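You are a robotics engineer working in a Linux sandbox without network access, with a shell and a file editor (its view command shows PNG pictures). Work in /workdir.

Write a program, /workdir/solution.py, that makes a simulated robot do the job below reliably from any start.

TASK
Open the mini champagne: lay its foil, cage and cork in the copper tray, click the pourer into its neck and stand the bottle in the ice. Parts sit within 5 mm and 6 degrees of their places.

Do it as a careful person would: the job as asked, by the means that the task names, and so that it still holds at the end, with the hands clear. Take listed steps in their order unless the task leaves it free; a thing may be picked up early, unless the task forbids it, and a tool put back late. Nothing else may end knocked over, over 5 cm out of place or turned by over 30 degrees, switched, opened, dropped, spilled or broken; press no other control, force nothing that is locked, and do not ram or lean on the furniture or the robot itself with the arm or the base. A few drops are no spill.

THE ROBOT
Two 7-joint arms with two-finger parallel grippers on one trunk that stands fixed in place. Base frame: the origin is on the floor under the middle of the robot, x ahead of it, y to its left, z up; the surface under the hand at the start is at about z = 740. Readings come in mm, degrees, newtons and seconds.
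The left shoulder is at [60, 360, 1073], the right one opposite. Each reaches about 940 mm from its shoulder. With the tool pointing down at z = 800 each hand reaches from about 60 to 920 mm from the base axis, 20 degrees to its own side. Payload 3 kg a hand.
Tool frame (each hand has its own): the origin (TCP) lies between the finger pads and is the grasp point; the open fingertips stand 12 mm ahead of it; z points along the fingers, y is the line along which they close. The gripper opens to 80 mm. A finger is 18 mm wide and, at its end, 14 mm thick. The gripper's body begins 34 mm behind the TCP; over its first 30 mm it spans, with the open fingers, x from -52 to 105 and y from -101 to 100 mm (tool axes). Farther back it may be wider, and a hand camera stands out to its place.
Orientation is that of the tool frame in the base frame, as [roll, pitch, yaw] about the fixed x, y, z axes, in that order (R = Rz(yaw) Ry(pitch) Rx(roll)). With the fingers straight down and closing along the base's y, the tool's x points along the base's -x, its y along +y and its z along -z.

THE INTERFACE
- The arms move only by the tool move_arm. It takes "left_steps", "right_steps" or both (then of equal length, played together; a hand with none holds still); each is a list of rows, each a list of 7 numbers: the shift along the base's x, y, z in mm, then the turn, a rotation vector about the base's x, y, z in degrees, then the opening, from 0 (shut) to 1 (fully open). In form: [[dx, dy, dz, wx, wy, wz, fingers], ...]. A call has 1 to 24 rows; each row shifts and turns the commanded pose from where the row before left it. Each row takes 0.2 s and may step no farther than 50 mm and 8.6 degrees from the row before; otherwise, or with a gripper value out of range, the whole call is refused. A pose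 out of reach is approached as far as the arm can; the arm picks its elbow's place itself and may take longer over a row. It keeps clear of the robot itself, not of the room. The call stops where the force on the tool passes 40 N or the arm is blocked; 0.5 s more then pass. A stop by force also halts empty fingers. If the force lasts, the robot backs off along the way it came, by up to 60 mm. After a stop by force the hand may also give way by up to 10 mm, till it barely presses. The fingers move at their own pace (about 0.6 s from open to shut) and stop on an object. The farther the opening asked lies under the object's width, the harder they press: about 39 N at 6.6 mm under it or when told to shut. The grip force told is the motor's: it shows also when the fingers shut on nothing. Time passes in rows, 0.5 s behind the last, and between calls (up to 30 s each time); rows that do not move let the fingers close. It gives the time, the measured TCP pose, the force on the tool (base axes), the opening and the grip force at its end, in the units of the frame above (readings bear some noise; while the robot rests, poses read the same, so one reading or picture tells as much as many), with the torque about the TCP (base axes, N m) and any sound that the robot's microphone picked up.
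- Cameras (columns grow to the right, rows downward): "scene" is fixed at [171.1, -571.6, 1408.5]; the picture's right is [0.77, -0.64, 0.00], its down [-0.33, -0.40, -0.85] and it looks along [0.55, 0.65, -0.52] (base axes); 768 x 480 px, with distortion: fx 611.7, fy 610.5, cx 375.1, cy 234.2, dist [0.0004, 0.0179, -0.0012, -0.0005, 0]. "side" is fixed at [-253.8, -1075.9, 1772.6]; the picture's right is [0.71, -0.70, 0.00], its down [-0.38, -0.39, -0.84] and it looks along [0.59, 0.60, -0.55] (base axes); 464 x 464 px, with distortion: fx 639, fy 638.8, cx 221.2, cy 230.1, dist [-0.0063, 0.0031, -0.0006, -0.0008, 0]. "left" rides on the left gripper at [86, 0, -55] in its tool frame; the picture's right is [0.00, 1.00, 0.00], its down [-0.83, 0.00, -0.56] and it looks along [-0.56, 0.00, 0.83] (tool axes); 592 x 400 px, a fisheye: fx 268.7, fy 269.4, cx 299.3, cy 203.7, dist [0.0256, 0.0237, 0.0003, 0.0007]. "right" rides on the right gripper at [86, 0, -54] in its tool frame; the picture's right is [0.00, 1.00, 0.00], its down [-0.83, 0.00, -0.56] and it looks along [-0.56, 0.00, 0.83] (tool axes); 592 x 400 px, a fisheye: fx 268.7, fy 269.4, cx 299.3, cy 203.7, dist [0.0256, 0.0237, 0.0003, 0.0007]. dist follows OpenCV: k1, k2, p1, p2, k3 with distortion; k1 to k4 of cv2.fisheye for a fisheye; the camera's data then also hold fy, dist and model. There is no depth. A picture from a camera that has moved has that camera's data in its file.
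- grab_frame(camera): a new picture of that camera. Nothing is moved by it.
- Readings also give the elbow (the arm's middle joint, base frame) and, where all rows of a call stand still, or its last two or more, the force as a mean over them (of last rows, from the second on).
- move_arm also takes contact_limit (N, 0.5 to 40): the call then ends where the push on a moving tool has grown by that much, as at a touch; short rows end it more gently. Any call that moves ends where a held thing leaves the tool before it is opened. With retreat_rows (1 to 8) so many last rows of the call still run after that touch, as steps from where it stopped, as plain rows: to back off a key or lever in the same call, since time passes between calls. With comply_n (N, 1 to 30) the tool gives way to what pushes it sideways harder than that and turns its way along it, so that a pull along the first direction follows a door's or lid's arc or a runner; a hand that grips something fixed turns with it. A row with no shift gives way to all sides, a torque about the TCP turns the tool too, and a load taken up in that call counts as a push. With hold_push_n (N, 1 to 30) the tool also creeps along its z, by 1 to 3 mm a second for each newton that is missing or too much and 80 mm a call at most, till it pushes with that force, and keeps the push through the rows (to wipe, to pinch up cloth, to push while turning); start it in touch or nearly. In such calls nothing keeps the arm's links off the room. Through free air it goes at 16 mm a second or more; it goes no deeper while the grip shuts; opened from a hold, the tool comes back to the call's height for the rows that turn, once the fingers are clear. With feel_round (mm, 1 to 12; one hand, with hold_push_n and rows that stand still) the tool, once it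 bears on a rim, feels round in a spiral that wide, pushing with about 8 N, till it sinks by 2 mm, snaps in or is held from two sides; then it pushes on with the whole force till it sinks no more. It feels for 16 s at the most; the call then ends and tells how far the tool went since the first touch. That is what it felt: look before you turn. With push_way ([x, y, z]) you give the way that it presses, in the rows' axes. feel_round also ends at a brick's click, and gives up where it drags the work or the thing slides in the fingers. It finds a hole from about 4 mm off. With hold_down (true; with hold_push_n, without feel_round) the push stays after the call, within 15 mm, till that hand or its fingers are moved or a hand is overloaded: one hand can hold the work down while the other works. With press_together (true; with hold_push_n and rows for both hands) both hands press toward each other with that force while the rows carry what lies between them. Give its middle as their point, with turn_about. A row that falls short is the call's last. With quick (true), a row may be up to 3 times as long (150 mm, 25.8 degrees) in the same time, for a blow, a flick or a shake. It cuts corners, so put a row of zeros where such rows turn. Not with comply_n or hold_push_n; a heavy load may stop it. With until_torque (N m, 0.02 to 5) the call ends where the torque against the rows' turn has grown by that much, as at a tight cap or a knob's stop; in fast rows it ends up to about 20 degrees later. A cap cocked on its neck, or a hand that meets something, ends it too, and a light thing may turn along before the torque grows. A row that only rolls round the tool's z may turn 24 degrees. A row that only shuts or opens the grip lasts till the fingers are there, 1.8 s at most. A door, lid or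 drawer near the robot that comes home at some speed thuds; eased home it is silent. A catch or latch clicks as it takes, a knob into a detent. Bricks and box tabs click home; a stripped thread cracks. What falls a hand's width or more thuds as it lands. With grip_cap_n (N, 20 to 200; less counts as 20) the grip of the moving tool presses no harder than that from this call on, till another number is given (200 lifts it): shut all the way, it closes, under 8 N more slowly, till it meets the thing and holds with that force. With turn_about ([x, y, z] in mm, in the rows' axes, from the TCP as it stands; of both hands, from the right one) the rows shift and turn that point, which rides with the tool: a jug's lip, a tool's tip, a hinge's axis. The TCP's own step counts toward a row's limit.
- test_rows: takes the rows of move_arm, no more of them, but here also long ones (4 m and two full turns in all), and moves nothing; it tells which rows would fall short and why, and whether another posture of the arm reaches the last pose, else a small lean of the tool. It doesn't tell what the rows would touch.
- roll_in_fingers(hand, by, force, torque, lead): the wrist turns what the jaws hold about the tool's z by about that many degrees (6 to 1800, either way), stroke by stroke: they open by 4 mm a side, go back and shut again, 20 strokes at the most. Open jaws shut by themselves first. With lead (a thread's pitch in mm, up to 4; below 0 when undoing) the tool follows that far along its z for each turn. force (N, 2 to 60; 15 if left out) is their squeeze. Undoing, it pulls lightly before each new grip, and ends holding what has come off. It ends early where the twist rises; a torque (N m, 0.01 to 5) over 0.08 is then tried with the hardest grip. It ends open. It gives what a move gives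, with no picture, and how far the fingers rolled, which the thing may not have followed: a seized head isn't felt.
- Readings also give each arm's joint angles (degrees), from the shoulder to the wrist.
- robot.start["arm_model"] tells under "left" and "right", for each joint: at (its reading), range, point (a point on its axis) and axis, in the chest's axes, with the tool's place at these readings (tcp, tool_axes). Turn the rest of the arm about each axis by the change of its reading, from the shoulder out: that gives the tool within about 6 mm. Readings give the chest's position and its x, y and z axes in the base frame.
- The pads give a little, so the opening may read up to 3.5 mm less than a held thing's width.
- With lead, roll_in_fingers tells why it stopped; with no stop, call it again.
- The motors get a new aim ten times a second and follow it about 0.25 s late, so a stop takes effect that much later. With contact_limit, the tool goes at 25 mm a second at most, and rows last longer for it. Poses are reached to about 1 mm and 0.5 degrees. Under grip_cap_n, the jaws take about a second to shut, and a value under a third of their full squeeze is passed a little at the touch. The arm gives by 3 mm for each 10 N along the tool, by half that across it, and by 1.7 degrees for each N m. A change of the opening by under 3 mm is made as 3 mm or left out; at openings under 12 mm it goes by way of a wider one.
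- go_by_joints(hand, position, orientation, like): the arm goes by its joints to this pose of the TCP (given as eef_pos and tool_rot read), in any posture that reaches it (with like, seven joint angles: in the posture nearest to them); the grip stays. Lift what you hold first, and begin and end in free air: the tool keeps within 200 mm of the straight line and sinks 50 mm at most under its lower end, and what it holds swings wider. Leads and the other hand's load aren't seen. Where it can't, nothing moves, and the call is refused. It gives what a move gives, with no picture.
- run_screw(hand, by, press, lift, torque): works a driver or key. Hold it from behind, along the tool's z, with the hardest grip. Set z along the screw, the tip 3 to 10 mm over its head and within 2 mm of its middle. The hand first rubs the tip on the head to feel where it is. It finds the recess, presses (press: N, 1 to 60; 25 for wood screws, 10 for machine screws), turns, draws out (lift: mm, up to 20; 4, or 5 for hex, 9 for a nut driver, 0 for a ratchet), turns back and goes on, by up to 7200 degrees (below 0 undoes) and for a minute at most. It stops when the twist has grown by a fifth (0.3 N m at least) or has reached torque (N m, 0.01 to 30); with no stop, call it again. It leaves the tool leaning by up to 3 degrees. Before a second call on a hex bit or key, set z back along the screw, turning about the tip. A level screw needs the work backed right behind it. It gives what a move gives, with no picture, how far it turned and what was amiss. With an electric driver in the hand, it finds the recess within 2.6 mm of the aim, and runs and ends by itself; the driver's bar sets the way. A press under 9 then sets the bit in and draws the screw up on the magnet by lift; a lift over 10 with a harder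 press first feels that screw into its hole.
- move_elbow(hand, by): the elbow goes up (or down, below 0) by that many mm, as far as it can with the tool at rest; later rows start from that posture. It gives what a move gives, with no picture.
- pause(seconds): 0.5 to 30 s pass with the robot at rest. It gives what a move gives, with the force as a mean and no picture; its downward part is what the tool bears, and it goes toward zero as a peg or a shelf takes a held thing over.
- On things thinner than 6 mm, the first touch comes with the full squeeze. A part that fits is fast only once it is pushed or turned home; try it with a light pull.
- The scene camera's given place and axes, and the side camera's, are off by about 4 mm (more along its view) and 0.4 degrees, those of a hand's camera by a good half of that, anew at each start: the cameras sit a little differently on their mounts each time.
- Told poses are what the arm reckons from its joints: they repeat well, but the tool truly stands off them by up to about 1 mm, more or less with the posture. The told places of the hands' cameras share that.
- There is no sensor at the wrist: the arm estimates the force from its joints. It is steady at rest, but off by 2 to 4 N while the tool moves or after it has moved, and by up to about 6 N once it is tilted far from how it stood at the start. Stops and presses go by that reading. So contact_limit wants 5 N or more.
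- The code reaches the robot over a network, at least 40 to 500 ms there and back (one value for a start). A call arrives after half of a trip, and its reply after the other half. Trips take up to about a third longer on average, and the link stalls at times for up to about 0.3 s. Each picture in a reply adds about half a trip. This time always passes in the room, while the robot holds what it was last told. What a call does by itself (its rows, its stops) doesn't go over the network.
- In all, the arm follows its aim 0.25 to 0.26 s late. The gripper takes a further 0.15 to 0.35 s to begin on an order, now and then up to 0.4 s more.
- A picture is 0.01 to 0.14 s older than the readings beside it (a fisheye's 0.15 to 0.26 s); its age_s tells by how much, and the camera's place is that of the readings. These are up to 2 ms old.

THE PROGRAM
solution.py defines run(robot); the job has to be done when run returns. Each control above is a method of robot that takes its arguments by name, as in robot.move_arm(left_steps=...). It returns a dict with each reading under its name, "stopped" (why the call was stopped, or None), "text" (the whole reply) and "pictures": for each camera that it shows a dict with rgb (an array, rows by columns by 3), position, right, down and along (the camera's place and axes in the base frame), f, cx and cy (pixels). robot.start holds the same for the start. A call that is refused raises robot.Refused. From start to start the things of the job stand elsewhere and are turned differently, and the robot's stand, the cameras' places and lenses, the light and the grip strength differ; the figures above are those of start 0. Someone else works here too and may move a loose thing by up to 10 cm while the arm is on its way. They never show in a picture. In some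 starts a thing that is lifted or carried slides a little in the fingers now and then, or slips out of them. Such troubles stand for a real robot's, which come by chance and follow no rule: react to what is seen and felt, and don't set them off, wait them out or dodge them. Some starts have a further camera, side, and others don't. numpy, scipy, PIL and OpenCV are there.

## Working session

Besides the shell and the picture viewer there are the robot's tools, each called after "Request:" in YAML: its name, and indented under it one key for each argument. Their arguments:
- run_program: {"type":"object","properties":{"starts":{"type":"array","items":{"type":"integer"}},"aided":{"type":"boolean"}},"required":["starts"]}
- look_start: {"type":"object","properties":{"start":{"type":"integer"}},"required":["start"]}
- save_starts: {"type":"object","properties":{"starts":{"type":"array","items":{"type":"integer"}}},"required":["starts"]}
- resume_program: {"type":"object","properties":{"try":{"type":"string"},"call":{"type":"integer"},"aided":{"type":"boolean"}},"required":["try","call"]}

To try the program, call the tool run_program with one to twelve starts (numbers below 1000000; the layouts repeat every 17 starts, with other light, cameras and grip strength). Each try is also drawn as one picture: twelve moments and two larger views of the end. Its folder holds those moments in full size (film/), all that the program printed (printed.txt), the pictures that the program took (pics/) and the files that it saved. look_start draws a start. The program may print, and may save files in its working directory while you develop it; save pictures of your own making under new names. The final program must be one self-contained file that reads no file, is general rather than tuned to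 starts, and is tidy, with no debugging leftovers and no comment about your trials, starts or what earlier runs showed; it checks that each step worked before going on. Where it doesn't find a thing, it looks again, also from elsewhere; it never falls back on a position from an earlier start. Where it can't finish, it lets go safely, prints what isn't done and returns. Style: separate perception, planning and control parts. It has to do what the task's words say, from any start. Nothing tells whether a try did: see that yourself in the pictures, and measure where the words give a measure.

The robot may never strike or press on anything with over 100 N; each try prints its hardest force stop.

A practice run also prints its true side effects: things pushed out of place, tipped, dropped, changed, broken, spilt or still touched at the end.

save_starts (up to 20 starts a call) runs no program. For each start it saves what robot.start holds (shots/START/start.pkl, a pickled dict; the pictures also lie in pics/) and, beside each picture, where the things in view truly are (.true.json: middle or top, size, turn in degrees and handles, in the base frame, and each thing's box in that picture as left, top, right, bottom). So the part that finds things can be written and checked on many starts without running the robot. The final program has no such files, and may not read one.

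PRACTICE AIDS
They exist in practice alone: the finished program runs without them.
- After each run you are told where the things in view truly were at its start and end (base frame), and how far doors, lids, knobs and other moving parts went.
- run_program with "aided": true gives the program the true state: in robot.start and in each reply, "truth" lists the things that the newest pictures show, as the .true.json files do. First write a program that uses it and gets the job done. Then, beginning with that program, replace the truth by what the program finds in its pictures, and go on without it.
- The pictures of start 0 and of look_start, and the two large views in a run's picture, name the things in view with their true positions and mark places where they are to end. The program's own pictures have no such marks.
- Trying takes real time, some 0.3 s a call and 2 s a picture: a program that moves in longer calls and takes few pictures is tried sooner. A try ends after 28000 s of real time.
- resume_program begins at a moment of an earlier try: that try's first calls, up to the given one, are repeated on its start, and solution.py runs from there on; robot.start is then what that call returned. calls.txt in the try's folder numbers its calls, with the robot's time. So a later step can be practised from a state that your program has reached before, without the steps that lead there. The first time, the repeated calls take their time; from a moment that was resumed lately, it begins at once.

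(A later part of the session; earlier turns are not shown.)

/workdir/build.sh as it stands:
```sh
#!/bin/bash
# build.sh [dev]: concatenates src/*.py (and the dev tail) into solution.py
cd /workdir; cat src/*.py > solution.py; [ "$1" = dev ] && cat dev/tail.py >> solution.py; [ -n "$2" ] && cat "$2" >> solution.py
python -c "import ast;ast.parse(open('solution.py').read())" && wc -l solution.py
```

```bash
cd /workdir && sed -n 420,760p src/d_plan*
```

```text
            leaves, arrives = self.swing_clear(first, stop, width), self.swing_clear(stop, last, width)
            if leaves and arrives:
                return [stop, last]
            for a, b in [(stop, b) for b in late[:8] if leaves] + [(a, stop) for a in early[:8] if arrives]:
                if self.swing_clear(a, b, width):
                    return [a, b, last]
            early += [stop] * int(leaves)
            late += [stop] * int(arrives)

    def ways_out(self, joints, width):
        """Paths from this posture into free air, each with the posture at its end."""
        tool = self.arm.forward(joints)[0]
        home = unit((self.arm.shoulder - tool.at) * (1, 1, 0))
        for height, back in ((220, 0), (280, 0), (280, 70), (160, 0), (340, 70),
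                             (220, 100), (340, 150), (280, -70), (0, 0)):
            high = at_least(tool, TABLE + height)
            end = high.shifted(back * home)
            if hand_gap(self.solids, end[None], width)[0] > SWING_GAP:
                for path in (sweep(tool, high) + sweep(high, end), sweep(tool, end)):
                    cost, posture = self.follow(joints, path, width)
                    if cost < np.inf and self.arm_gap(posture) > SWING_GAP:
                        yield path, posture
                        break

    def retreat(self, joints, width):
        """The short straight path that takes an empty hand into the freest air."""
        tool, best = self.arm.forward(joints)[0], (-np.inf, [])
        for way in unit(lattice((0, -1, 1), (0, -1, 1), (0, 1))):
            path = sweep(tool, tool.shifted(80 * way)) or [tool]
            cost, posture = self.follow(joints, path, width)
            if cost < np.inf:
                room = min(self.arm_gap(posture), 80) + 2 * hand_gap(self.solids, path[-1][None], width)[0]
                room += min(150, *(solid.distance(path[-1].at) for solid in self.solids))
                best = max(best, (room / 40 - cost - self.arm.strain(posture), path), key=lambda choice: choice[0])
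        return best[1]

    def journey(self, joints, posture, width):
        """How an empty hand gets into a posture: legs that are lists of poses, or postures to swing to."""
        if self.arm.swing and joints[1] < 1:
            # The elbow is behind the shoulder; it comes over the top while the arm is turned inward.
            stops = [np.array([*arm, 0, 70, joints[6]]) for arm in ((-15, -20, 78, 128), (77, 3, -5, 124))]
            if all(self.swing_clear(a, b, width) for a, b in zip([joints] + stops, stops)):
                return stops + self.journey(stops[-1], posture, width)
        start, goal = self.arm.forward(joints)[0], self.arm.forward(posture)[0]
        cost, path, reached = self.route(joints, start, goal, width)
        if cost < 2.5 and np.abs(reached - posture).max() < (8 if self.arm.swing else 20):
            return [path]
        pairs = list(product(*[islice(self.ways_out(end, width), 3) for end in (joints, posture)]))
        for choices in (0, 500):
            for (leaving, first), (arriving, last) in pairs[::4] if choices else pairs:
                if stops := self.swings(first, last, width, choices):
                    return [leaving, *stops, arriving[-2::-1] + [goal]]
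        if path is None:
            raise NoWay(f'the {self.arm.side} arm has no clear way')
        return [path]

    def stations(self, tools, width):
        """Costs and postures for tool poses by thing, by spin about the thing's axis and by hold.

        Where the thing lies on its side, only the spins with a level closing line count.
        """
        slant = np.abs(tools.axes[..., 2, 1])
        level = (slant < slant.min(1, keepdims=True) + 0.02) & (tools.z[..., 2] < 0.05)
        costs, postures = np.full(level.shape, np.inf), np.zeros(level.shape + (7,))
        costs[level], postures[level] = self.rate(tools[level], width)
        costs += 0.5 * (1 + tools.z[..., 2])
        if self.arm.side == 'left':     # it comes from its own side and leaves the middle to the right arm
            costs += 3 * (1 - tools.z @ towards(-55))
        return costs, postures

    def pickings(self, things, held, grip):
        tools = things[:, None, None] @ SPINS[:, None] @ held.inverse()
        costs, postures = self.stations(tools, grip.opening)
        return tools, costs + np.array(grip.spin_costs)[:, None], postures

    def placings(self, shape, held, goal, width):
        """Tool poses, costs and postures at a goal, by place and lean, by spin and by hold; and the place of each."""
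        places = self.places(goal)[:, None, None]
        level = places @ SPINS[:, None] @ held.inverse()
        variants = [level] + [leant(level, shape, places, lean) for lean in goal.leans]
        tools = Pose(np.concatenate([v.at for v in variants]), np.concatenate([v.axes for v in variants]))
        leaning = np.repeat([0] + [0.2 + np.hypot(*lean) / 14 for lean in goal.leans], len(places))
        foot = (CAMERA.inverse() @ held).at - goal.rise * (tools.axes @ CAMERA.axes)[..., 2, :]
        unseen = angle_between(unit(foot), UP) > 42
        costs, postures = self.stations(tools, width)
        sites = np.tile(np.arange(len(places)), len(variants))
        return tools, costs + leaning[:, None, None] + 1.5 * unseen, postures, sites

    def onward(self, shape, grip, things, goal):
        """For each pose of a thing and each of SPINS: the cost of bringing it from there to the goal."""
        held, hold_costs = grip.holds(shape)
        picking = self.pickings(things, held, grip)[1]
        usable, count = np.isfinite(picking).any((0, 1)), len(HEADINGS)
        if not usable.any():
            return np.full((len(things), count), np.inf)
        _, placing, _, sites = self.placings(shape, held[usable], goal, grip.opening)
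        after = np.array([np.min(placing + np.roll(goal.costs[sites], spin, 1)[..., None], (0, 1))
                          for spin in range(count)])
        picking = (picking + hold_costs)[..., usable]
        return np.array([np.min(np.roll(picking, -spin, 1) + after, (1, 2)) for spin in range(count)]).T

    def carriage(self, joints, start, place, load, rise):
        """The cost of carrying a load to a place and leaving it there, and the way to above that place."""
        width, above = load.grip.opening, place.shifted(rise * UP)
        cost, path, joints = self.route(joints, start, above, width, load)
        for leg in (sweep(above, place, shift=20), sweep(place, backed(place, load.grip.standoff), shift=20)):
            if cost < np.inf:
                more, joints = self.follow(joints, leg, width)
                cost = max(cost, more)
        return cost, path

    def transfer(self, shape, pose, grip, goal):
        """The best way to take a thing for this goal, or None."""
        held, hold_costs = grip.holds(shape)
        picks, pick_costs, postures = (a[0] for a in self.pickings(pose[None], held, grip))
        for hold in np.flatnonzero(np.isfinite(pick_costs).any(0)):
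            shut = finger_skin(grip.width(shape, held[hold].inverse().at[2]) - 3)
            pick_costs[clearance(self.solids, picks[:, hold], shut) < 0, hold] = np.inf
        usable = np.flatnonzero(np.isfinite(pick_costs).any(0))
        if not len(usable):
            return None
        places, place_costs, end_postures, sites = self.placings(shape, held[usable], goal, grip.opening)
        spin, hold = np.nonzero(np.isfinite(pick_costs))
        site, end_spin, end_hold = np.nonzero(np.isfinite(place_costs))
        i, j = np.nonzero(hold[:, None] == usable[end_hold])
        picks, places = picks[spin, hold], places[site, end_spin, end_hold]
        costs = (pick_costs[spin, hold] + hold_costs[hold])[i] + place_costs[site, end_spin, end_hold][j]
        costs += travel(postures[spin, hold][i], end_postures[site, end_spin, end_hold][j])
        costs += goal.costs[sites[site[j]], end_spin[j] - spin[i]]
        best, tried = None, {}
        for k in np.argsort(costs)[:np.isfinite(costs).sum()]:
            if sum(tried.values()) >= 60 or (best and (costs[k] > best.cost - 0.3 or sum(tried.values()) >= 16)):
                break
            ends = ('pick', i[k]), ('place', j[k])
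            if any(tried.get(end, 0) >= 2 for end in ends):
                continue
            tried.update({end: tried.get(end, 0) + 1 for end in ends})
            pick, posture, load = picks[i[k]], postures[spin[i[k]], hold[i[k]]], Load(shape, held[hold[i[k]]], grip)
            lifted = pick.shifted(grip.lift * UP)
            reach_cost, waiting = self.follow(posture, sweep(pick, backed(pick, grip.standoff), shift=17), grip.opening)
            lift_cost, raised = self.follow(posture, sweep(pick, lifted), grip.opening)
            if reach_cost + lift_cost < np.inf:
                carry_cost, _ = self.carriage(raised, lifted, places[j[k]], load, goal.rise)
                cost = costs[k] + max(reach_cost, lift_cost, carry_cost) / 2
                if cost < (best.cost if best else np.inf):
                    best = Transfer(replace(load, held=pick.inverse() @ pose), goal, pick, waiting, cost)
        return best

    def delivery(self, joints, tool, load, goal):
        """Where the held thing is to be let go, in the goal's frame, and the way to above there."""
        places, costs, postures, sites = self.placings(load.shape, load.held[None], goal, load.grip.opening)
        places, costs = places.flat(), (costs + goal.costs[sites, :, None] + travel(joints, postures)).ravel()
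        best = np.inf, None, None
        for k in np.argsort(costs)[:min(np.isfinite(costs).sum(), 14)]:
            if costs[k] < best[0] - 0.3:
                cost, path = self.carriage(joints, tool, places[k], load, goal.rise)
                best = min(best, (costs[k] + cost / 2, places[k] @ load.held, path), key=lambda way: way[0])
        if best[0] == np.inf:
            raise NoWay(f'there is no clear way to put down the {load.shape.name}')
        return self.frames.get(goal.anchor, Pose()).inverse() @ best[1], best[2]

    def sidesteps(self, joints, tool, load, steps):
        """The paths for those of the steps that the hand can make with its load."""
        paths = (sweep(tool, tool.shifted(step)) for step in steps)
        return (path for path in paths if self.follow(joints, path, load.grip.opening, load)[0] < np.inf)

    def tow(self, tray, place):
        """The best way to take the tray by its bucket for sliding it to another place, or None."""
        (height, radius), width = WALL_GRIP.spots[0], WALL_GRIP.opening
        headings, tilts, sides = lattice(HEADINGS, WALL_GRIP.tilts, (-90, 90)).T
        grasps = Pose(radius * towards(headings + sides) + (TRAY.bucket_x, 0, height), hand_frame(headings, tilts))
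        grasps = grasps[clearance(TRAY.solids, grasps, BODY_SKIN, -np.inf) > 2 * LEAST_GAP]
        picks, ends = tray @ grasps, place @ grasps
        (costs, postures), (end_costs, _) = self.rate(picks, width), self.rate(ends, width)
        # The fingers pass on little torque, so they should be on the line of the friction under the tray.
        start, end = (pose.place(TRAY.weight_centre[None])[0] for pose in (tray, place))
        arc = TRAY.bearing_radius * np.radians(wrap(place.yaw - tray.yaw))
        moment = TRAY.bearing_radius * arc + np.cross(start - picks.at, end - start)[:, 2]
        lever = moment / np.hypot(level_distance(start, end), arc)
        costs += end_costs + (lever / 30) ** 2 + 1 + picks.z[:, 2]
        for k in np.argsort(costs)[:min(np.isfinite(costs).sum(), 30)]:
            rise, waiting = self.follow(postures[k], sweep(picks[k], backed(picks[k], WALL_GRIP.standoff)), width)
            path = sweep(picks[k], ends[k]) + sweep(ends[k], backed(ends[k], WALL_GRIP.standoff))
            slide, _ = self.follow(postures[k], path, width)
            if rise + slide < np.inf:
                return Transfer(Load(TRAY, grasps[k].inverse(), WALL_GRIP), None, picks[k], waiting, costs[k])

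    def lookout(self, target, distance, used, fronts):
        """A posture from which the camera sees the target: from one of `fronts`, and away from the places used."""
        headings, tilts = lattice(HEADINGS, (25, 10, -10, -35, -60)).T
        axes = hand_frame(headings, tilts) @ CAMERA.axes
        cameras = Pose(target - distance * axes[..., 2], axes)
        costs, postures = self.rate(cameras @ CAMERA.inverse(), FULL_OPENING)
        for solid in self.solids:
            costs += 3 * np.array([solid.entry(camera.at, camera.z) < distance - 30 for camera in cameras])
        for eye in used:
            costs += 2 * ramp(np.linalg.norm(cameras.at - eye, axis=1), distance / 2, 0)
        costs += (angle_between(-cameras.z[:, None], fronts).min(1) / 40) ** 2
        if costs.min() == np.inf:
            raise NoWay('there is no place to look from')
        return postures[costs.argmin()]


def spread_out(costs, count, apart):
    """The indices of the cheapest points of AREA that lie at least `apart` from each other."""
    costs, chosen = costs.copy(), []
    while len(chosen) < count and costs.min() < np.inf:
        chosen.append(costs.argmin())
        costs[level_distance(AREA, AREA[chosen[-1]]) < apart] = np.inf
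    return np.array(chosen, int)


def shortfall(value, wanted, scale):
    return np.maximum((wanted - value) / scale, 0) ** 2


def free_spin(places, costs, rise, anchor=None):
    return Goal(places, np.zeros((len(places), len(HEADINGS))) + np.reshape(costs, (-1, 1)), rise, anchor)


def filling_cost(arm, solids, tray):
    """How hard it is for an arm to fill the tray at this pose; under 1 if it has many good ways for each part."""
    planner, total = Planner(arm, solids + [solid.moved(tray) for solid in TRAY.solids], {TRAY: tray}), 0.0
    for part in PARTS:
        held, hold_costs = GRIPS[part].holds(part)
        steep = (IN_TRAY[part] @ held.inverse()).z[:, 2] < -0.6
        costs = planner.placings(part, held[steep], tray_goal(part, False), GRIPS[part].opening)[1] + hold_costs[steep]
        total += 1 / (0.05 + np.exp(-2 * costs).sum())
        planner.solids += [solid.moved(tray @ IN_TRAY[part]) for solid in part.solids]
    return total


def tray_in_reach(scene, arm):
    """Where the tray is to be slid, a little, so that the arm reaches the parts' places; None if it may stay."""
    tray, solids = scene.pose(TRAY), scene.solids(TRAY, BOTTLE, *PARTS)
    best = filling_cost(arm, solids, tray) - 1, None
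    if best[0] < 0:
        return None
    room, rim = scene.room(TRAY).reshape(len(AREA_X), -1), appearance_of(TRAY).track

    def gap(pose):
        cells = np.clip(np.rint((pose.place(rim) - AREA[0])[:, :2] / CELL).astype(int), 0, np.array(room.shape) - 1)
        return room[tuple(cells.T)].min()

    nearer = bearing(arm.shoulder - tray.at)
    for spin in np.linspace(-TRAY_TURN, TRAY_TURN, 5):
        places = (Pose(tray.at + share * TRAY_SHIFT * towards(nearer + aside), about(UP, spin) @ tray.axes)
                  for share in (1, 0.5) for aside in (0, -25, 25, -50, 50))
        for place in islice((place for place in places if gap(place) >= min(gap(tray), 20)), 1):
            cost = filling_cost(arm, solids, place) + 0.4 * abs(spin) / TRAY_TURN
            best = min(best, (cost, place), key=lambda way: way[0])
    return best[1]


def work_goal(scene, shoulder):
    """Where the bottle may be opened: in easy reach of the arm at `shoulder`, and out of that arm's ways."""
    reach = level_distance(AREA, shoulder)
    costs = shortfall(-reach, -690, 60) + shortfall(reach, 520, 60) + level_distance(AREA, scene.pose(BOTTLE).at) / 400
    for site in [scene.pose(POURER).at] + [(scene.pose(TRAY) @ place).at for place in IN_TRAY.values()]:
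        way = (site - shoulder) * (1, 1, 0)
        nearest = shoulder + np.outer(np.clip((AREA - shoulder) @ way / (way @ way), 0, 1), way)
        aside = level_distance(AREA, nearest) * np.sign(np.cross(way, AREA - shoulder)[:, 2])
        costs += shortfall(aside, 180, 60)
    room = scene.room(BOTTLE)
    costs += np.where(room < 45, np.inf, shortfall(room, 70, 30))
    spots = spread_out(costs, 16, 25)
    return free_spin(Pose(AREA[spots]), costs[spots], hover(BOTTLE))


def staging_spots(scene, thing, near, shoulder, others):
    """Free spots of the table at which a thing may be set down to be taken in another way."""
    reach, room = level_distance(AREA, shoulder), scene.room(thing)
    costs = shortfall(-reach, -640, 60) + shortfall(reach, 500, 60) + level_distance(AREA, near) / 500
    costs += np.where(room < 50, np.inf, shortfall(room, 90, 40)) + shortfall(scene.clutter_distance(), 170, 50)
    costs += shortfall(np.min([solid.distance(AREA + 60 * UP) for solid in others], axis=0), 150, 50)
    in_place = thing is BOTTLE and room[level_distance(AREA, near).argmin()] > 35
    return [near * (1, 1, 0) + TABLE * UP] * int(in_place) + list(AREA[spread_out(costs, 3, 70)])


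def rest_goal(shape, spots):
    """Any way of putting a thing down at these spots."""
    ways = [np.eye(3)[None]] + [HEAD_DOWN[None], about(UP, HEADINGS) @ about(EY, 90)] * (shape in SMALL)
    return free_spin(join([shape.resting(spot, axes, TABLE) for spot in spots for axes in ways]), 0, hover(shape))


def tray_goal(thing, keep_yaw):
    costs = np.where(HEADINGS == 0, 0, np.inf if keep_yaw else 0)[None]
    if thing is BOTTLE:
        return Goal(IN_TRAY[thing][None], costs, TRAY.bucket_top - TRAY.well_floor + hover(BOTTLE), TRAY)
    leans = tuple((0, lean) for lean in (-6, 6, -12, 12, -18, 18, -23, 23))
    return Goal(IN_TRAY[thing][None], costs, TRAY.bucket_top + 4, TRAY, leans)


NECK_GOAL = free_spin(Pose(UP * SEATS[POURER, BOTTLE])[None], 0, 42, BOTTLE)


def lying_at(shape, spot, tilt):
    """A thing on its side on the table, in each of HEADINGS."""
    return shape.resting(spot, about(UP, HEADINGS) @ about(EY, tilt), TABLE)


def stopovers(planner, shape, pose, grip, goal, spots):
    """Goals on the table, standing or lying, from which a thing can be taken anew for its goal."""
    upright = planner.places(goal).axes[0]
    for spot in spots:
        stand = goal
        if shape is not POURER:     # it cannot stand by itself
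            standing = shape.resting(spot, upright[None], TABLE)
            stand = Goal(standing, planner.onward(shape, grip, standing, goal), hover(shape))
            if np.isinf(goal.costs).any():
                stand.costs += (wrap(HEADINGS) / 70) ** 2
            if pose.z @ upright[:, 2] < 0.7:
                stand.leans = tuple((lean, 0) for lean in (-8, 8, -16, 16, -23, 23))
            yield stand
        if shape in SMALL:
            costs = planner.onward(shape, grip, lying_at(shape, spot, shape.tilts[0]), stand).min(1)
            yield free_spin(lying_at(shape, spot, 90), costs, hover(shape))


def plan_transfer(planner, shape, pose, grip, goal, spots):
    """The next move that brings a thing towards its goal: directly, or by way of the table."""
    best = planner.transfer(shape, pose, grip, replace(goal, leans=()))
    if goal.leans and (best is None or best.cost > 1.5):
        best = planner.transfer(shape, pose, grip, goal) or best
    if best:
        return replace(best, goal=goal)
    ways = ((grip, stop) for stop in stopovers(planner, shape, pose, grip, goal, spots))
    if shape in SMALL and abs(pose.z[2]) < 0.7:
        clear = (free_spin(lying_at(shape, spot, shape.tilts[0])[::3], 0, hover(shape)) for spot in spots)
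        ways = chain(ways, ((END_GRIPS[shape], stop) for stop in clear))
    return next(filter(None, (planner.transfer(shape, pose, *way) for way in ways)), None)
```

```bash
cd /workdir && cat src/e_control* && cat dev/tail.py && cat lg.sh
```

```text
# ======================================================================================
# Control
# ======================================================================================

MOST_ROWS = 24
STILL = np.zeros(6)
TOUCH = 7.0     # the force that tells of a touch, safely above the noise of a moving arm


class Setback(Exception):
    """A step has not had its effect, but may be tried again."""


def shift_row(shift):
    return np.append(shift, np.zeros(3))


def roll_pitch_yaw(axes):
    yaw = bearing(axes[:, 0])
    rest = about(UP, -yaw) @ axes
    roll, pitch = np.degrees([np.arctan2(-rest[1, 2], rest[1, 1]), np.arctan2(-rest[2, 0], rest[0, 0])])
    return [float(roll), float(pitch), float(yaw)]


class Rig:
    """The link to the robot, with its latest readings and the sounds that it has picked up."""

    def __init__(self, robot):
        self.robot, self.reading, self.sounds = robot, robot.start, ''

    def call(self, control, **arguments):
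        """Runs a control and returns why it was stopped, if it was."""
        try:
            self.reading = getattr(self.robot, control)(**arguments)
        except self.robot.Refused as refusal:
            raise Setback(f'{control} was refused: {refusal}') from refusal
        self.sounds += ' '.join(line for line in self.reading['text'].splitlines() if line.startswith('heard'))
        return self.reading['stopped']

    @property
    def pops(self):
        """How often a push fit has been heard to come off."""
        return self.sounds.count('pop')

    @property
    def clicked(self):
        """Whether a push fit has been heard to go home since one last came off."""
        return self.sounds.rfind('snap') > self.sounds.rfind('pop')

    def picture(self, camera):
        self.call('pause', seconds=0.5)     # pictures are older than the poses told with them
        return self.robot.grab_frame(camera=camera)['pictures'][camera]


class Hand:
    """Drives one arm with its gripper and camera."""

    def __init__(self, rig, side):
        self.rig, self.side = rig, side
        self.arm = Arm(rig.robot.start, side)
        self.opening = self.width   # as asked of the fingers
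        self.load = None
        self.mount_error = Pose()

    def read(self, name):
        return np.array(self.rig.reading[f'{self.side}_{name}'], float)

    @property
    def tool(self):
        return Pose(self.read('eef_pos'), Rotation.from_euler('xyz', self.read('tool_rot'), degrees=True).as_matrix())

    @property
    def joints(self):
        return self.read('joint angles')

    @property
    def width(self):
        return float(self.read('width'))

    @property
    def holding(self):
        return self.read('grip_force') > 1 and self.width > 8

    def solids(self):
        return self.arm.solids(self.joints, self.width)

    def calibrate(self):
        self.open(FULL_OPENING)
        picture = self.rig.picture(self.side)
        self.mount_error = calibrate_camera(picture, self.tool)

    def look(self):
        picture = self.rig.picture(self.side)
        return View(picture, self.mount_error, hand_solids(self.tool, self.width))

    def play(self, steps, **options):
        rows = [[*map(float, step), min(self.opening / FULL_OPENING, 1.0)] for step in steps]
        return self.rig.call('move_arm', **{f'{self.side}_steps': rows}, **options)

    def set_fingers(self, opening, **options):
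        """Asks for an opening, and waits till the fingers are there or have come to rest on something."""
        self.opening, before = opening, np.inf
        for _ in range(4):
            self.play([STILL], **options)
            if min(abs(self.width - opening), abs(self.width - before)) < 0.7:
                break
            before = self.width

    def grip_lightly(self, width):
        """Seeks the opening at which the fingers just hold. They make no small steps, so each try starts from wider."""
        opening = width - 0.6
        for _ in range(10):
            self.set_fingers(opening + 8)
            self.set_fingers(opening)
            force = self.read('grip_force')
            if 2 < force < 7.5:
                break
            opening += 0.3 if force > 2 else -0.4

    def open(self, width):
        self.load = None
        if abs(width - self.opening) > 1:
            self.set_fingers(width)

    def follow(self, path, **options):
        """Runs along a path, and returns why it was stopped, if it was."""
        while path:
            path = sweep(self.tool, path[0]) + path[1:]
            poses, path = join([self.tool] + path[:MOST_ROWS]), path[MOST_ROWS:]
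            if len(poses) > 1 and (stopped := self.play(np.hstack(poses[:-1].step_to(poses[1:])), **options)):
                return stopped
            if not self.tool.near(poses[-1], 12, 4):
                return 'the pose is out of reach'

    def move(self, path):
        if stopped := self.follow(path):
            self.arm.shunned.append(self.joints)
            raise Setback(f'the {self.side} arm was stopped: {stopped}')

    def move_to(self, goal, step=ROW_SHIFT):
        self.move(sweep(self.tool, goal, shift=step))

    def settle(self, goal):
        """Moves to a pose in free air as closely as the arm can."""
        for _ in range(2):
            if not self.tool.near(goal, 1, 0.7):
                self.move_to(goal, 15)

    def feel_to(self, goal, step=5.0, force=TOUCH):
        """Moves slowly towards a pose, and tells whether a touch ended the move."""
        return bool(self.follow(sweep(self.tool, goal, shift=step), contact_limit=force))

    def swing(self, posture):
        tool = self.arm.forward(posture)[0]
        self.arm.shunned.append(posture)    # unless the arm gets there
        if stopped := self.rig.call('go_by_joints', hand=self.side, position=tool.at.tolist(),
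                                    orientation=roll_pitch_yaw(tool.axes), like=posture.tolist()):
            raise Setback(f'the {self.side} arm was stopped: {stopped}')
        self.arm.shunned.pop()

    def leave(self, grip):
        """Opens, and backs off from what the fingers held."""
        self.open(grip.opening)
        raised = self.tool.shifted(grip.slide_off * UP)
        self.move(sweep(self.tool, raised, shift=6) + sweep(raised, backed(self.tool, grip.standoff), shift=12))

    def loosen(self):
        """Pulls straight up in short steps, and tells whether what the fingers hold came off its seat."""
        pops = self.rig.pops
        for step in range(8):
            if self.play([shift_row(1.5 * UP)] * 2) or not self.holding:
                break
            if self.rig.pops > pops or (step > 1 and self.read('force')[2] > -TOUCH):
                return True
        return False

    def lift(self, goal):
        """Pulls straight up to a pose, slowly at first, and tells whether the load came along."""
        for _ in range(3):      # a light grip may be told as lost while it still holds
            slow = self.tool.shifted(UP * min(goal.at[2] - self.tool.at[2], 30))
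            stopped = self.follow(sweep(self.tool, slow, shift=3) + sweep(slow, goal, shift=10))
            free = self.holding and self.read('force')[2] > -15
            if not (stopped and free):
                return free
        return False

    def lower(self, release):
        """Lowers the load till it bears on something, and tells how far above the release that is."""
        slow = release.shifted((most_slide(self.load.shape) + 2) * UP)
        if self.tool.at[2] < slow.at[2] + 1 or not self.feel_to(slow):
            before = np.inf
            while self.tool.at[2] < before - 1.5:    # an early touch counts once it repeats
                before = self.tool.at[2]
                if not self.feel_to(release.shifted(-1.2 * UP), 1.2, 5) or self.tool.at[2] < release.at[2] + 3:
                    break
        return self.tool.at[2] - release.at[2]

    def set_down(self, release):
        start, early = self.tool, self.lower(release)
        if early > most_slide(self.load.shape):
            self.arm.shunned.append(self.joints)
            self.move_to(start, 10)
            raise Setback(f'the {self.load.shape.name} met something on its way down')
        return early

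    def press_home(self, forces):
        """Pushes down, harder each time, and tells whether a click was heard."""
        for force in forces:
            self.play([STILL] * 10, hold_push_n=force, push_way=[0, 0, -1])
            if self.rig.clicked:
                break
        self.ease()
        return self.rig.clicked

    def feel_round(self):
        """Feels for a hole under the load, which bears on its rim, and tells whether the load sank in."""
        height = self.tool.at[2]
        self.play([STILL] * 10, hold_push_n=8, push_way=[0, 0, -1], feel_round=6)
        self.ease()
        return self.tool.at[2] < height - 6

    def ease(self):
        """Raises the arm's aim until the tool no longer presses down."""
        for _ in range(8):
            push = self.read('force')[2]
            if push < 3:
                break
            self.play([shift_row(UP * min(0.4 * push, 4)), STILL, STILL])


# ---- dev tail (not part of the final program)
import time as _t, pickle as _pk, traceback as _tb
np.set_printoptions(precision=1, suppress=True, linewidth=200)
_NAMES = {'chiller tray': 'tray', 'mini champagne bottle': 'bottle', 'gold foil': 'foil', 'wire cage': 'cage', 'small cork': 'cork', 'copper pourer': 'pourer', 'bottle leaflet': 'leaflet'}
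_S = dict(n=0, pics=0, truth={}, job=None, t0=_t.process_time(), log=open('log.txt', 'w'), snaps=[])
def _log(*a):
    print(*a, file=_S['log'], flush=True)
def _desc(t):
    h = bearing(t.axes[:, 1]) - 90
    return f"{t.at} h{wrap(h):.0f} t{np.degrees(np.arctan2(t.z @ towards(h), -t.z[2])):.0f} l{np.degrees(np.arcsin(t.axes[2, 1])):.0f}"
def _truth(r):
    for t in r.get('truth') or []:
        _S['truth'][_NAMES.get(t['name'], t['name'])] = t
_S['last'] = {}
def _watch(r):
    job = _S['job']
    for t in r.get('truth') or []:
        if t['name'] not in _NAMES: continue
        n = _NAMES[t['name']]; c = np.array(t['centre'], float)
        if n in ('foil', 'cage', 'cork') and any(p.name == n for p in job.scene.bases): continue
        hands = [h for h in (job.left, job.right) if h.load and h.load.shape.name == n and h.holding]
        if not hands and n == 'pourer' and job.right.load and job.right.load.shape.name == 'bottle': hands = [job.right]
        if hands: key = (hands[0].side, id(hands[0].load)); v = hands[0].tool.local(c)
        else: key = None; v = c
        old = _S['last'].get(n)
        if old and old[0] == key and np.linalg.norm(v - old[1]) < 2: continue
        if old and old[0] == key: _log(f"    !! {n} {'SLID in ' + key[0] if key else 'MOVED'} by {v - old[1]} now {c} yaw {t.get('yaw')} tilt {t.get('tilt')}")
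        _S['last'][n] = key, v
_call = Rig.call
def _c(self, control, **a):
    _S['n'] += 1
    try: r = _call(self, control, **a)
    except Setback as e: _log('  REFUSED', control, e); raise
    _watch(self.reading)
    if control != 'pause':
        side = a.get('hand') or ('left' if 'left_steps' in a else 'right'); R = self.reading; h = getattr(_S['job'], side)
        opts = {k: v for k, v in a.items() if k not in ('left_steps', 'right_steps', 'hand', 'position', 'orientation', 'like', 'push_way')}
        _log(f"  #{_S['n']} {R['time']:.0f}s {side[0]} {'J' if 'hand' in a else len(a[side + '_steps'])} {opts or ''} {_desc(h.tool)} F{h.read('force')} w{h.width}/{h.read('grip_force'):.0f} q{h.joints.round().astype(int)}",
             f"dq{np.abs(h.joints - a['like']).max():.0f}" if 'like' in a else '', r or '', *[l for l in R['text'].splitlines() if l.startswith('heard')])
    return r
Rig.call = _c
def _p(self, camera):
    self.call('pause', seconds=0.5); _S['n'] += 1; _S['pics'] += 1
    r = self.robot.grab_frame(camera=camera); _S['truth'] = {}; _truth(r); job = _S['job']; h = getattr(job, camera); sc = job.scene
    _log(f"  #{_S['n']} picture {_S['pics']} {camera}")
    def P(p): return (np.array(p.at), np.array(p.axes))
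    _S['snaps'].append(dict(n=_S['n'], side=camera, reading={k: v for k, v in self.reading.items() if k != 'pictures'}, mount=P(h.mount_error), truth=dict(_S['truth']),
        poses={k.name: P(v) for k, v in sc.poses.items()}, bases={k.name: v.name for k, v in sc.bases.items()}, bare=sc.bare.astype(np.int8),
        load=h.load and (h.load.shape.name, P(h.load.held)), picture={k: v for k, v in r['pictures'][camera].items()}))
    return r['pictures'][camera]
Rig.picture = _p
def _err(thing, pose):
    t = _S['truth'].get('pourer' if thing is STAND else thing.name)
    if not t or thing is LEAFLET: return ''
    mid = pose.at if thing in (TRAY, STAND) else pose.at + pose.z * {'bottle': 190}.get(thing.name, getattr(thing, 'length', 0)) / 2
    return f"ERR {mid - t['centre']} yaw {wrap(pose.yaw - t['yaw']):.1f} tilt {angle_between(pose.z, UP):.1f}/{t.get('tilt')}"
def _wrap(cls, name, show):
    f = getattr(cls, name)
    def g(self, *a, **k):
        t = _t.process_time()
        try: r = f(self, *a, **k)
        except (NoWay, Setback) as e: _log(f'    {name} raised {e!r} ({_t.process_time() - t:.1f}s)'); raise
        _log(f'    {name}', show(self, r, *a), f'({_t.process_time() - t:.1f}s)'); return r
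    setattr(cls, name, g)
def _seen(s, r, thing, *a): return f"{thing.name} {r} " + (f"{s.poses[thing].at} y{s.poses[thing].yaw:.1f} z{s.poses[thing].z} {_err(thing, s.poses[thing])}" if r else '')
_wrap(Scene, 'confirm', _seen); _wrap(Scene, 'find', _seen)
_wrap(Scene, 'label_is_clear', lambda s, r: r)
_wrap(Hand, 'lower', lambda s, r, *a: f'{r:.1f}')
_wrap(Scene, 'misplacement', lambda s, r, thing: f'{thing.name} {r:.1f} views {len(s.sightings.get(thing, []))}')
_wrap(Job, 'approach', lambda s, r, hand, thing, plan: f"{thing.name} cost {r.cost:.1f} pick {_desc(r.pick)} anchor {r.goal and r.goal.anchor and r.goal.anchor.name}")
_wrap(Job, 'carry', lambda s, r, *a: _desc(r))
_wrap(Planner, 'journey', lambda s, r, *a: [len(l) if isinstance(l, list) else 'J' for l in r])
_wrap(Planner, 'delivery', lambda s, r, *a: len(r[1]))
_init = Job.__init__
def _i(self, robot): _S['job'] = self; _init(self, robot); _truth(robot.start)
Job.__init__ = _i
_run = run
def run(robot):
    try: _run(robot)
    except Exception: _log(_tb.format_exc()); print(_tb.format_exc()[-900:])
    _pk.dump(dict(snaps=_S['snaps'], start={k: v for k, v in robot.start.items() if k != 'pictures'}), open('snaps.pkl', 'wb'))
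    print(f"calls {_S['n']} pictures {_S['pics']} cpu {_t.process_time() - _S['t0']:.0f}s time {_S['job'].rig.reading['time']:.0f}s")
import resource as _rs
_run2 = run
def run(robot):
    _run2(robot); print('rss', _rs.getrusage(_rs.RUSAGE_SELF).ru_maxrss // 1024)
def _tw(f, name):
    def g(pose, view):
        r = f(pose, view); t = _S['truth'].get('cage'); _log(f"    {name} {r} " + (f"err {wrap(pose.yaw + r - t['yaw']):.1f}" if t else '')); return r
    return g
held_cage_twist, standing_cage_twist = _tw(held_cage_twist, 'twist'), _tw(standing_cage_twist, 'twist standing')
_run3 = run
def run(robot):
    _run3(robot)
    if not robot.start.get('truth'): return
    T = {}
    for s in _S['snaps']: T.update(s['truth'])
    for t in robot.grab_frame(camera='scene').get('truth') or []: T[_NAMES.get(t['name'], t['name'])] = t
    tray = Pose(T['tray']['centre'], about(UP, T['tray']['yaw']))
    out = [f"{p.name} {level_distance(tray.local(np.array(T[p.name]['centre'], float)), IN_TRAY[p].at):.1f}/z{T[p.name]['centre'][2]:.0f}/t{T[p.name].get('tilt')}" for p in (*PARTS, BOTTLE) if p.name in T]
    line = 'SCORE ' + ' '.join(out) + ' yaws ' + ' '.join(f"{wrap(T[n]['yaw'] - T['tray']['yaw']):.0f}" for n in ('cage', 'bottle') if n in T) + f" pourer z{T['pourer']['centre'][2]:.0f}"
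    print(line); _log(line)
_gu = Job.give_up
def _g(self): _log(_tb.format_exc()); _gu(self)
Job.give_up = _g
#!/bin/bash
# lg.sh RUN [from_line] : condensed log without plain moves
f=$(ls -d /workdir/runs/$1* | head -1)/log.txt
tail -n +${2:-1} $f | grep -v "picture\|journey \[\|delivery [0-9]" | grep -v "^  #.*\] *$" | grep -v "^  #.*dq[0-9] *$" | sed 's/ z\[[^]]*\]//; s/array//g; s/; the commanded pose.*one//; s/ q\[[^]]*\]//; s/(.\..s)$//; s/the force on the tool changed by as much as was asked/touch/; s/  */ /g' | cut -c1-170
```

```bash
cd /workdir && for d in runs/077_* runs/080_* runs/084_*; do echo "== $d $(grep -c . $d/log.txt)"; grep "approach cork" $d/log.txt | cut -c1-120; done
```

```text
== runs/077_start147 366
    approach cork cost 3.7 pick [575.6 125.7 945.1] h33 t45 l-0 anchor None (18.2s)
    approach cork cost 3.0 pick [ 609.  -316.6  757.7] h122 t29 l-0 anchor None (7.2s)
    approach cork cost 0.4 pick [ 608.6 -321.1  772. ] h5 t15 l0 anchor tray (1.5s)
== runs/077_start191 410
    approach cork cost 3.7 pick [617.5 145.7 945.3] h38 t45 l-0 anchor None (17.2s)
    approach cork cost 3.0 pick [ 660.1 -340.4  757.7] h94 t29 l0 anchor None (7.4s)
    approach cork cost 0.4 pick [ 659.1 -337.9  772. ] h44 t15 l0 anchor tray (1.4s)
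== runs/077_start194 319
== runs/077_start195 311
    approach cork cost 3.8 pick [575.1 120.  944.9] h31 t45 l0 anchor None (18.5s)
    approach cork cost 3.0 pick [ 611.5 -354.7  757.7] h120 t29 l-0 anchor None (9.3s)
    approach cork cost 0.4 pick [ 608.7 -360.9  772. ] h3 t15 l-0 anchor tray (1.5s)
== runs/077_start196 328
    approach cork cost 3.7 pick [616.5 147.8 945.4] h39 t45 l-0 anchor None (17.7s)
    approach cork cost 3.2 pick [ 660.8 -345.3  757.7] h129 t29 l-1 anchor None (5.8s)
    approach cork cost 0.4 pick [ 658.3 -349.2  772. ] h90 t15 l0 anchor tray (1.3s)
== runs/077_start197 372
    approach cork cost 3.7 pick [572.6 126.4 945. ] h42 t45 l0 anchor None (18.5s)
    approach cork cost 2.9 pick [ 584.8 -383.4  757.7] h39 t29 l0 anchor None (7.9s)
    approach cork cost 0.4 pick [ 600.  -379.3  772. ] h8 t15 l-0 anchor tray (1.5s)
== runs/077_start198 339
    approach cork cost 3.8 pick [571.8 133.5 946. ] h37 t45 l0 anchor None (19.2s)
    approach cork cost 3.0 pick [ 587.9 -316.3  757.7] h63 t29 l-1 anchor None (8.1s)
    approach cork cost 0.4 pick [ 600.  -315.5  772. ] h5 t15 l0 anchor tray (1.5s)
== runs/077_start199 333
    approach cork cost 3.8 pick [626.7  80.4 945.5] h38 t45 l0 anchor None (17.1s)
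    approach cork cost 2.9 pick [ 633.1 -438.7  757.7] h29 t29 l-0 anchor None (6.1s)
    approach cork cost 0.4 pick [ 650.7 -438.2  772. ] h-63 t-15 l-0 anchor tray (1.2s)
== runs/080_start194 444
== runs/080_start200 318
    approach cork cost 4.3 pick [664.8  59.  944.8] h24 t45 l-0 anchor None (13.6s)
    approach cork cost 3.9 pick [ 710.9 -467.4  757.7] h122 t29 l-0 anchor None (8.6s)
    approach cork cost 1.1 pick [ 703.1 -450.7  772. ] h67 t-30 l-0 anchor tray (1.4s)
== runs/080_start201 384
    approach cork cost 3.9 pick [576.6 115.3 945.3] h37 t45 l-0 anchor None (16.9s)
    approach cork cost 3.0 pick [ 584.4 -221.1  757.7] h79 t29 l0 anchor None (7.2s)
    approach cork cost 0.4 pick [ 591.4 -217.4  772. ] h17 t15 l-0 anchor tray (1.5s)
== runs/080_start202 382
    approach cork cost 4.9 pick [575.8 128.6 944.9] h37 t45 l-0 anchor None (17.2s)
    approach cork cost 4.1 pick [ 612.  -219.6  757.7] h91 t29 l0 anchor None (8.9s)
    approach cork cost 1.8 pick [ 611.1 -209.6  772. ] h87 t-30 l-0 anchor tray (3.6s)
== runs/080_start203 370
    approach cork cost 4.3 pick [576.6 128.1 945.2] h37 t45 l-0 anchor None (16.0s)
    approach cork cost 3.4 pick [ 595.8 -348.   757.7] h77 t29 l-0 anchor None (9.0s)
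    approach cork cost 1.1 pick [ 599.4 -347.3  777. ] h180 t0 l-0 anchor tray (1.5s)
== runs/080_start204 343
    approach cork cost 3.7 pick [575.4 119.6 945.4] h40 t45 l0 anchor None (18.6s)
    approach cork cost 3.0 pick [ 585.9 -384.   757.7] h37 t29 l-0 anchor None (6.4s)
    approach cork cost 0.4 pick [ 599.7 -379.5  772. ] h8 t15 l0 anchor tray (1.4s)
== runs/080_start205 354
    approach cork cost 3.9 pick [622.5  74.5 945.2] h25 t45 l-0 anchor None (17.1s)
    approach cork cost 1.2 pick [ 660.6 -317.1  762. ] h-60 t-53 l-0 anchor tray (0.7s)
== runs/080_start206 316
    approach cork cost 3.8 pick [577.3 126.  945.5] h34 t45 l-0 anchor None (16.9s)
    approach cork cost 3.0 pick [ 610.1 -237.5  757.7] h122 t29 l0 anchor None (6.3s)
    approach cork cost 0.4 pick [ 608.8 -238.4  772. ] h90 t15 l-0 anchor tray (1.5s)
== runs/084_start194 441
    approach cork cost 5.7 pick [666.7  38.3 945.2] h23 t45 l0 anchor None (16.9s)
    approach cork cost 5.2 pick [ 704.7 -450.6  757.7] h113 t29 l-0 anchor None (8.5s)
    approach cork cost 2.8 pick [ 701.  -449.7  777. ] h-6 t15 l-0 anchor tray (3.3s)
== runs/084_start207 311
    approach cork cost 4.0 pick [575.1 117.9 945.7] h35 t45 l-0 anchor None (21.2s)
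    approach cork cost 3.2 pick [ 596.2 -299.4  757.7] h81 t29 l-1 anchor None (10.1s)
    approach cork cost 0.6 pick [ 599.1 -298.5  772. ] h104 t-7 l-0 anchor tray (1.7s)
== runs/084_start208 433
    approach cork cost 3.7 pick [616.  146.7 944.7] h38 t45 l-0 anchor None (17.9s)
    approach cork cost 3.0 pick [ 654.6 -329.8  757.7] h100 t29 l-0 anchor None (6.5s)
    approach cork cost 0.4 pick [ 650.1 -327.3  772. ] h65 t15 l0 anchor tray (1.5s)
== runs/084_start209 357
    approach cork cost 4.3 pick [396.5  89.7 942.7] h169 t90 l0 anchor None (39.8s)
    approach cork cost 1.6 pick [ 651.  -208.6  762. ] h130 t30 l-0 anchor None (10.3s)
    approach cork cost 3.1 pick [ 648.7 -202.8  757.7] h124 t29 l-0 anchor None (9.3s)
    approach cork cost 0.4 pick [ 638.7 -199.7  772. ] h73 t-15 l-0 anchor tray (2.0s)
== runs/084_start210 314
    approach cork cost 3.7 pick [622.1  83.7 945.1] h31 t45 l-0 anchor None (20.0s)
    approach cork cost 3.0 pick [ 659.6 -397.2  757.7] h110 t29 l0 anchor None (8.7s)
    approach cork cost 0.4 pick [ 659.4 -399.3  772. ] h-11 t15 l0 anchor tray (1.6s)
== runs/084_start211 455
    approach cork cost 6.0 pick [664.3  31.7 945.5] h26 t45 l-0 anchor None (16.8s)
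    approach cork cost 5.4 pick [ 707.8 -448.2  757.7] h111 t29 l0 anchor None (8.0s)
    approach cork cost 3.1 pick [ 700.1 -449.7  777. ] h-6 t15 l-0 anchor tray (3.3s)
== runs/084_start212 299
    approach cork cost 3.8 pick [575.4 118.  945.6] h30 t45 l0 anchor None (19.8s)
    approach cork cost 3.0 pick [ 609.9 -359.5  757.7] h122 t29 l0 anchor None (8.8s)
    approach cork cost 0.4 pick [ 609.6 -360.9  772. ] h3 t15 l-0 anchor tray (1.8s)
== runs/084_start213 333
    approach cork cost 3.7 pick [617.4 147.7 945.2] h30 t45 l-0 anchor None (16.6s)
    approach cork cost 3.1 pick [ 667.5 -339.9  757.7] h128 t29 l0 anchor None (7.2s)
    approach cork cost 0.4 pick [ 659.1 -337.9  772. ] h-80 t-15 l-0 anchor tray (1.6s)
```

```bash
cd /workdir && ./build.sh dev
```

```text
2595 solution.py
```

Request:
run_program:
  starts: [214,215,216,217,218,219,220,221]
  aided: true

```text
start 214: the program ran to its end; ended at 471 s after 259 calls; force stops 0; side effects: none; picture: runs/085_start214/film.png
truly, at the start (base frame, mm): chiller tray middle [733.0, -139.0, 788.0], turned -72.0 degrees; mini champagne bottle middle [714.0, 91.0, 835.0], turned 119.0 degrees; gold foil middle [714.0, 91.0, 932.0], turned 119.0 degrees; copper pourer middle [585.0, -40.0, 777.0], turned -90.0 degrees
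truly, at the end (base frame, mm): chiller tray middle [733.0, -139.0, 788.0], turned -72.0 degrees; mini champagne bottle middle [715.0, -86.0, 851.0], turned -71.0 degrees; gold foil middle [779.0, -168.0, 765.0], turned 89.0 degrees; wire cage middle [785.0, -222.0, 761.0], turned -73.0 degrees; small cork middle [720.0, -212.0, 761.0], turned -168.0 degrees; copper pourer middle [715.0, -86.0, 962.0], turned 98.0 degrees
The job is done.
calls 258 pictures 38 cpu 65s time 471s
rss 372
SCORE foil 1.8/z765/t0 cage 1.2/z761/t0 cork 0.4/z761/t180 bottle 1.2/z851/t0 yaws -1 1 pourer z962

start 215: the program ran to its end; ended at 476 s after 232 calls; force stops 0; side effects: none; picture: runs/085_start215/film.png
truly, at the start (base frame, mm): chiller tray middle [766.0, -71.0, 788.0], turned -95.0 degrees; mini champagne bottle middle [669.0, 194.0, 835.0], turned -52.0 degrees; gold foil middle [669.0, 194.0, 932.0], turned -52.0 degrees; copper pourer middle [585.0, -40.0, 777.0], turned -90.0 degrees
truly, at the end (base frame, mm): chiller tray middle [766.0, -71.0, 788.0], turned -95.0 degrees; mini champagne bottle middle [770.0, -17.0, 851.0], turned -94.0 degrees; gold foil middle [797.0, -114.0, 765.0], turned -147.0 degrees; wire cage middle [783.0, -167.0, 761.0], turned -97.0 degrees; small cork middle [725.0, -133.0, 761.0], turned -24.0 degrees; copper pourer middle [770.0, -17.0, 962.0], turned -117.0 degrees
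The job is done.
calls 231 pictures 35 cpu 65s time 476s
rss 371
SCORE foil 0.4/z765/t0 cage 0.9/z761/t0 cork 0.6/z761/t180 bottle 1.1/z851/t0 yaws -2 1 pourer z962

start 216: the program ran to its end; ended at 455 s after 235 calls; force stops 0; side effects: none; picture: runs/085_start216/film.png
truly, at the start (base frame, mm): chiller tray middle [777.0, -208.0, 788.0], turned -3.0 degrees; mini champagne bottle middle [662.0, 100.0, 835.0], turned 125.0 degrees; gold foil middle [662.0, 100.0, 932.0], turned 125.0 degrees; copper pourer middle [635.0, -90.0, 777.0], turned -90.0 degrees
truly, at the end (base frame, mm): chiller tray middle [733.0, -221.0, 788.0], turned -4.0 degrees; mini champagne bottle middle [678.0, -218.0, 851.0], turned -4.0 degrees; gold foil middle [775.0, -190.0, 765.0], turned 102.0 degrees; wire cage middle [829.0, -201.0, 761.0], turned -3.0 degrees; small cork middle [797.0, -261.0, 761.0], turned -8.0 degrees; copper pourer middle [678.0, -218.0, 962.0], turned 153.0 degrees
The job is done.
calls 234 pictures 33 cpu 93s time 455s
rss 370
SCORE foil 1.2/z765/t0 cage 1.8/z761/t0 cork 1.7/z761/t180 bottle 0.8/z851/t0 yaws 1 0 pourer z962

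start 217: the program ran to its end; ended at 461 s after 245 calls; force stops 0; side effects: none; picture: runs/085_start217/film.png
truly, at the start (base frame, mm): chiller tray middle [821.0, -152.0, 788.0], turned 88.0 degrees; mini champagne bottle middle [774.0, 129.0, 835.0], turned -166.0 degrees; gold foil middle [774.0, 129.0, 932.0], turned -166.0 degrees; copper pourer middle [685.0, -90.0, 777.0], turned -90.0 degrees
truly, at the end (base frame, mm): chiller tray middle [800.0, -190.0, 788.0], turned 87.0 degrees; mini champagne bottle middle [798.0, -247.0, 851.0], turned 88.0 degrees; gold foil middle [765.0, -149.0, 765.0], turned 164.0 degrees; wire cage middle [779.0, -96.0, 761.0], turned 87.0 degrees; small cork middle [837.0, -126.0, 761.0], turned 3.0 degrees; copper pourer middle [798.0, -247.0, 962.0], turned -179.0 degrees
The job is done.
calls 244 pictures 36 cpu 86s time 461s
rss 384
SCORE foil 2.3/z765/t0 cage 2.4/z761/t0 cork 1.6/z761/t180 bottle 2.3/z851/t0 yaws 0 1 pourer z962

start 218: the program ran to its end; ended at 634 s after 292 calls; force stops 0; side effects: none; picture: runs/085_start218/film.png
truly, at the start (base frame, mm): chiller tray middle [798.0, -154.0, 788.0], turned -82.0 degrees; mini champagne bottle middle [730.0, 74.0, 835.0], turned -167.0 degrees; gold foil middle [730.0, 74.0, 932.0], turned -167.0 degrees; copper pourer middle [585.0, -40.0, 777.0], turned -90.0 degrees
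truly, at the end (base frame, mm): chiller tray middle [798.0, -154.0, 788.0], turned -82.0 degrees; mini champagne bottle middle [791.0, -98.0, 851.0], turned -81.0 degrees; gold foil middle [839.0, -189.0, 765.0], turned 148.0 degrees; wire cage middle [836.0, -244.0, 761.0], turned -82.0 degrees; small cork middle [773.0, -223.0, 761.0], turned 53.0 degrees; copper pourer middle [791.0, -98.0, 962.0], turned 18.0 degrees
Trying again, since the right arm was stopped: stopped in row 13 (right hand): the held thing left the tool; the commanded pose is now the measured one.
Trying again, since the bottle slid down in the fingers.
The job is done.
calls 291 pictures 45 cpu 69s time 634s
rss 380
SCORE foil 0.8/z765/t0 cage 0.6/z761/t0 cork 0.7/z761/t180 bottle 1.7/z851/t0 yaws 0 1 pourer z962

start 219: the program ran to its end; ended at 491 s after 242 calls; force stops 0; side effects: none; picture: runs/085_start219/film.png
truly, at the start (base frame, mm): chiller tray middle [795.0, -60.0, 788.0], turned 107.0 degrees; mini champagne bottle middle [686.0, 188.0, 835.0], turned -129.0 degrees; gold foil middle [686.0, 188.0, 932.0], turned -129.0 degrees; copper pourer middle [585.0, -40.0, 777.0], turned -90.0 degrees
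truly, at the end (base frame, mm): chiller tray middle [795.0, -60.0, 788.0], turned 107.0 degrees; mini champagne bottle middle [813.0, -112.0, 851.0], turned 108.0 degrees; gold foil middle [750.0, -33.0, 765.0], turned -15.0 degrees; small cork middle [809.0, 14.0, 761.0], turned -6.0 degrees; copper pourer middle [813.0, -112.0, 962.0], turned 162.0 degrees
The job is done.
calls 241 pictures 37 cpu 68s time 491s
rss 373
SCORE foil 1.0/z765/t0 cage 0.6/z761/t0 cork 1.7/z761/t180 bottle 2.0/z851/t0 yaws 1 1 pourer z962

start 220: the program ran to its end; ended at 541 s after 277 calls; force stops 0; side effects: none; picture: runs/085_start220/film.png
truly, at the start (base frame, mm): chiller tray middle [772.0, -69.0, 788.0], turned 58.0 degrees; mini champagne bottle middle [771.0, 153.0, 835.0], turned 82.0 degrees; gold foil middle [771.0, 153.0, 932.0], turned 82.0 degrees; copper pourer middle [585.0, -40.0, 777.0], turned -90.0 degrees
truly, at the end (base frame, mm): chiller tray middle [736.0, -82.0, 788.0], turned 81.0 degrees; mini champagne bottle middle [727.0, -136.0, 851.0], turned 80.0 degrees; gold foil middle [707.0, -38.0, 765.0], turned 17.0 degrees; wire cage middle [726.0, 15.0, 761.0], turned 82.0 degrees; small cork middle [782.0, -25.0, 761.0], turned 135.0 degrees; copper pourer middle [727.0, -136.0, 962.0], turned -87.0 degrees
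The job is done.
calls 276 pictures 41 cpu 91s time 540s
rss 382
SCORE foil 1.2/z765/t0 cage 0.8/z761/t0 cork 2.1/z761/t180 bottle 0.5/z851/t0 yaws 1 -1 pourer z962

start 221: the program ran to its end; ended at 473 s after 254 calls; force stops 0; side effects: none; picture: runs/085_start221/film.png
truly, at the start (base frame, mm): chiller tray middle [744.0, -154.0, 788.0], turned -72.0 degrees; mini champagne bottle middle [650.0, 150.0, 835.0], turned 150.0 degrees; gold foil middle [650.0, 150.0, 932.0], turned 150.0 degrees; copper pourer middle [585.0, -40.0, 777.0], turned -90.0 degrees
truly, at the end (base frame, mm): chiller tray middle [744.0, -154.0, 788.0], turned -72.0 degrees; mini champagne bottle middle [726.0, -99.0, 851.0], turned -70.0 degrees; gold foil middle [789.0, -180.0, 765.0], turned 78.0 degrees; wire cage middle [797.0, -235.0, 761.0], turned -72.0 degrees; small cork middle [731.0, -227.0, 761.0], turned -26.0 degrees; copper pourer middle [726.0, -99.0, 962.0], turned 60.0 degrees
The job is done.
calls 253 pictures 39 cpu 62s time 472s
rss 373
SCORE foil 1.4/z765/t0 cage 1.6/z761/t0 cork 0.4/z761/t180 bottle 2.9/z851/t0 yaws 0 2 pourer z962
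```

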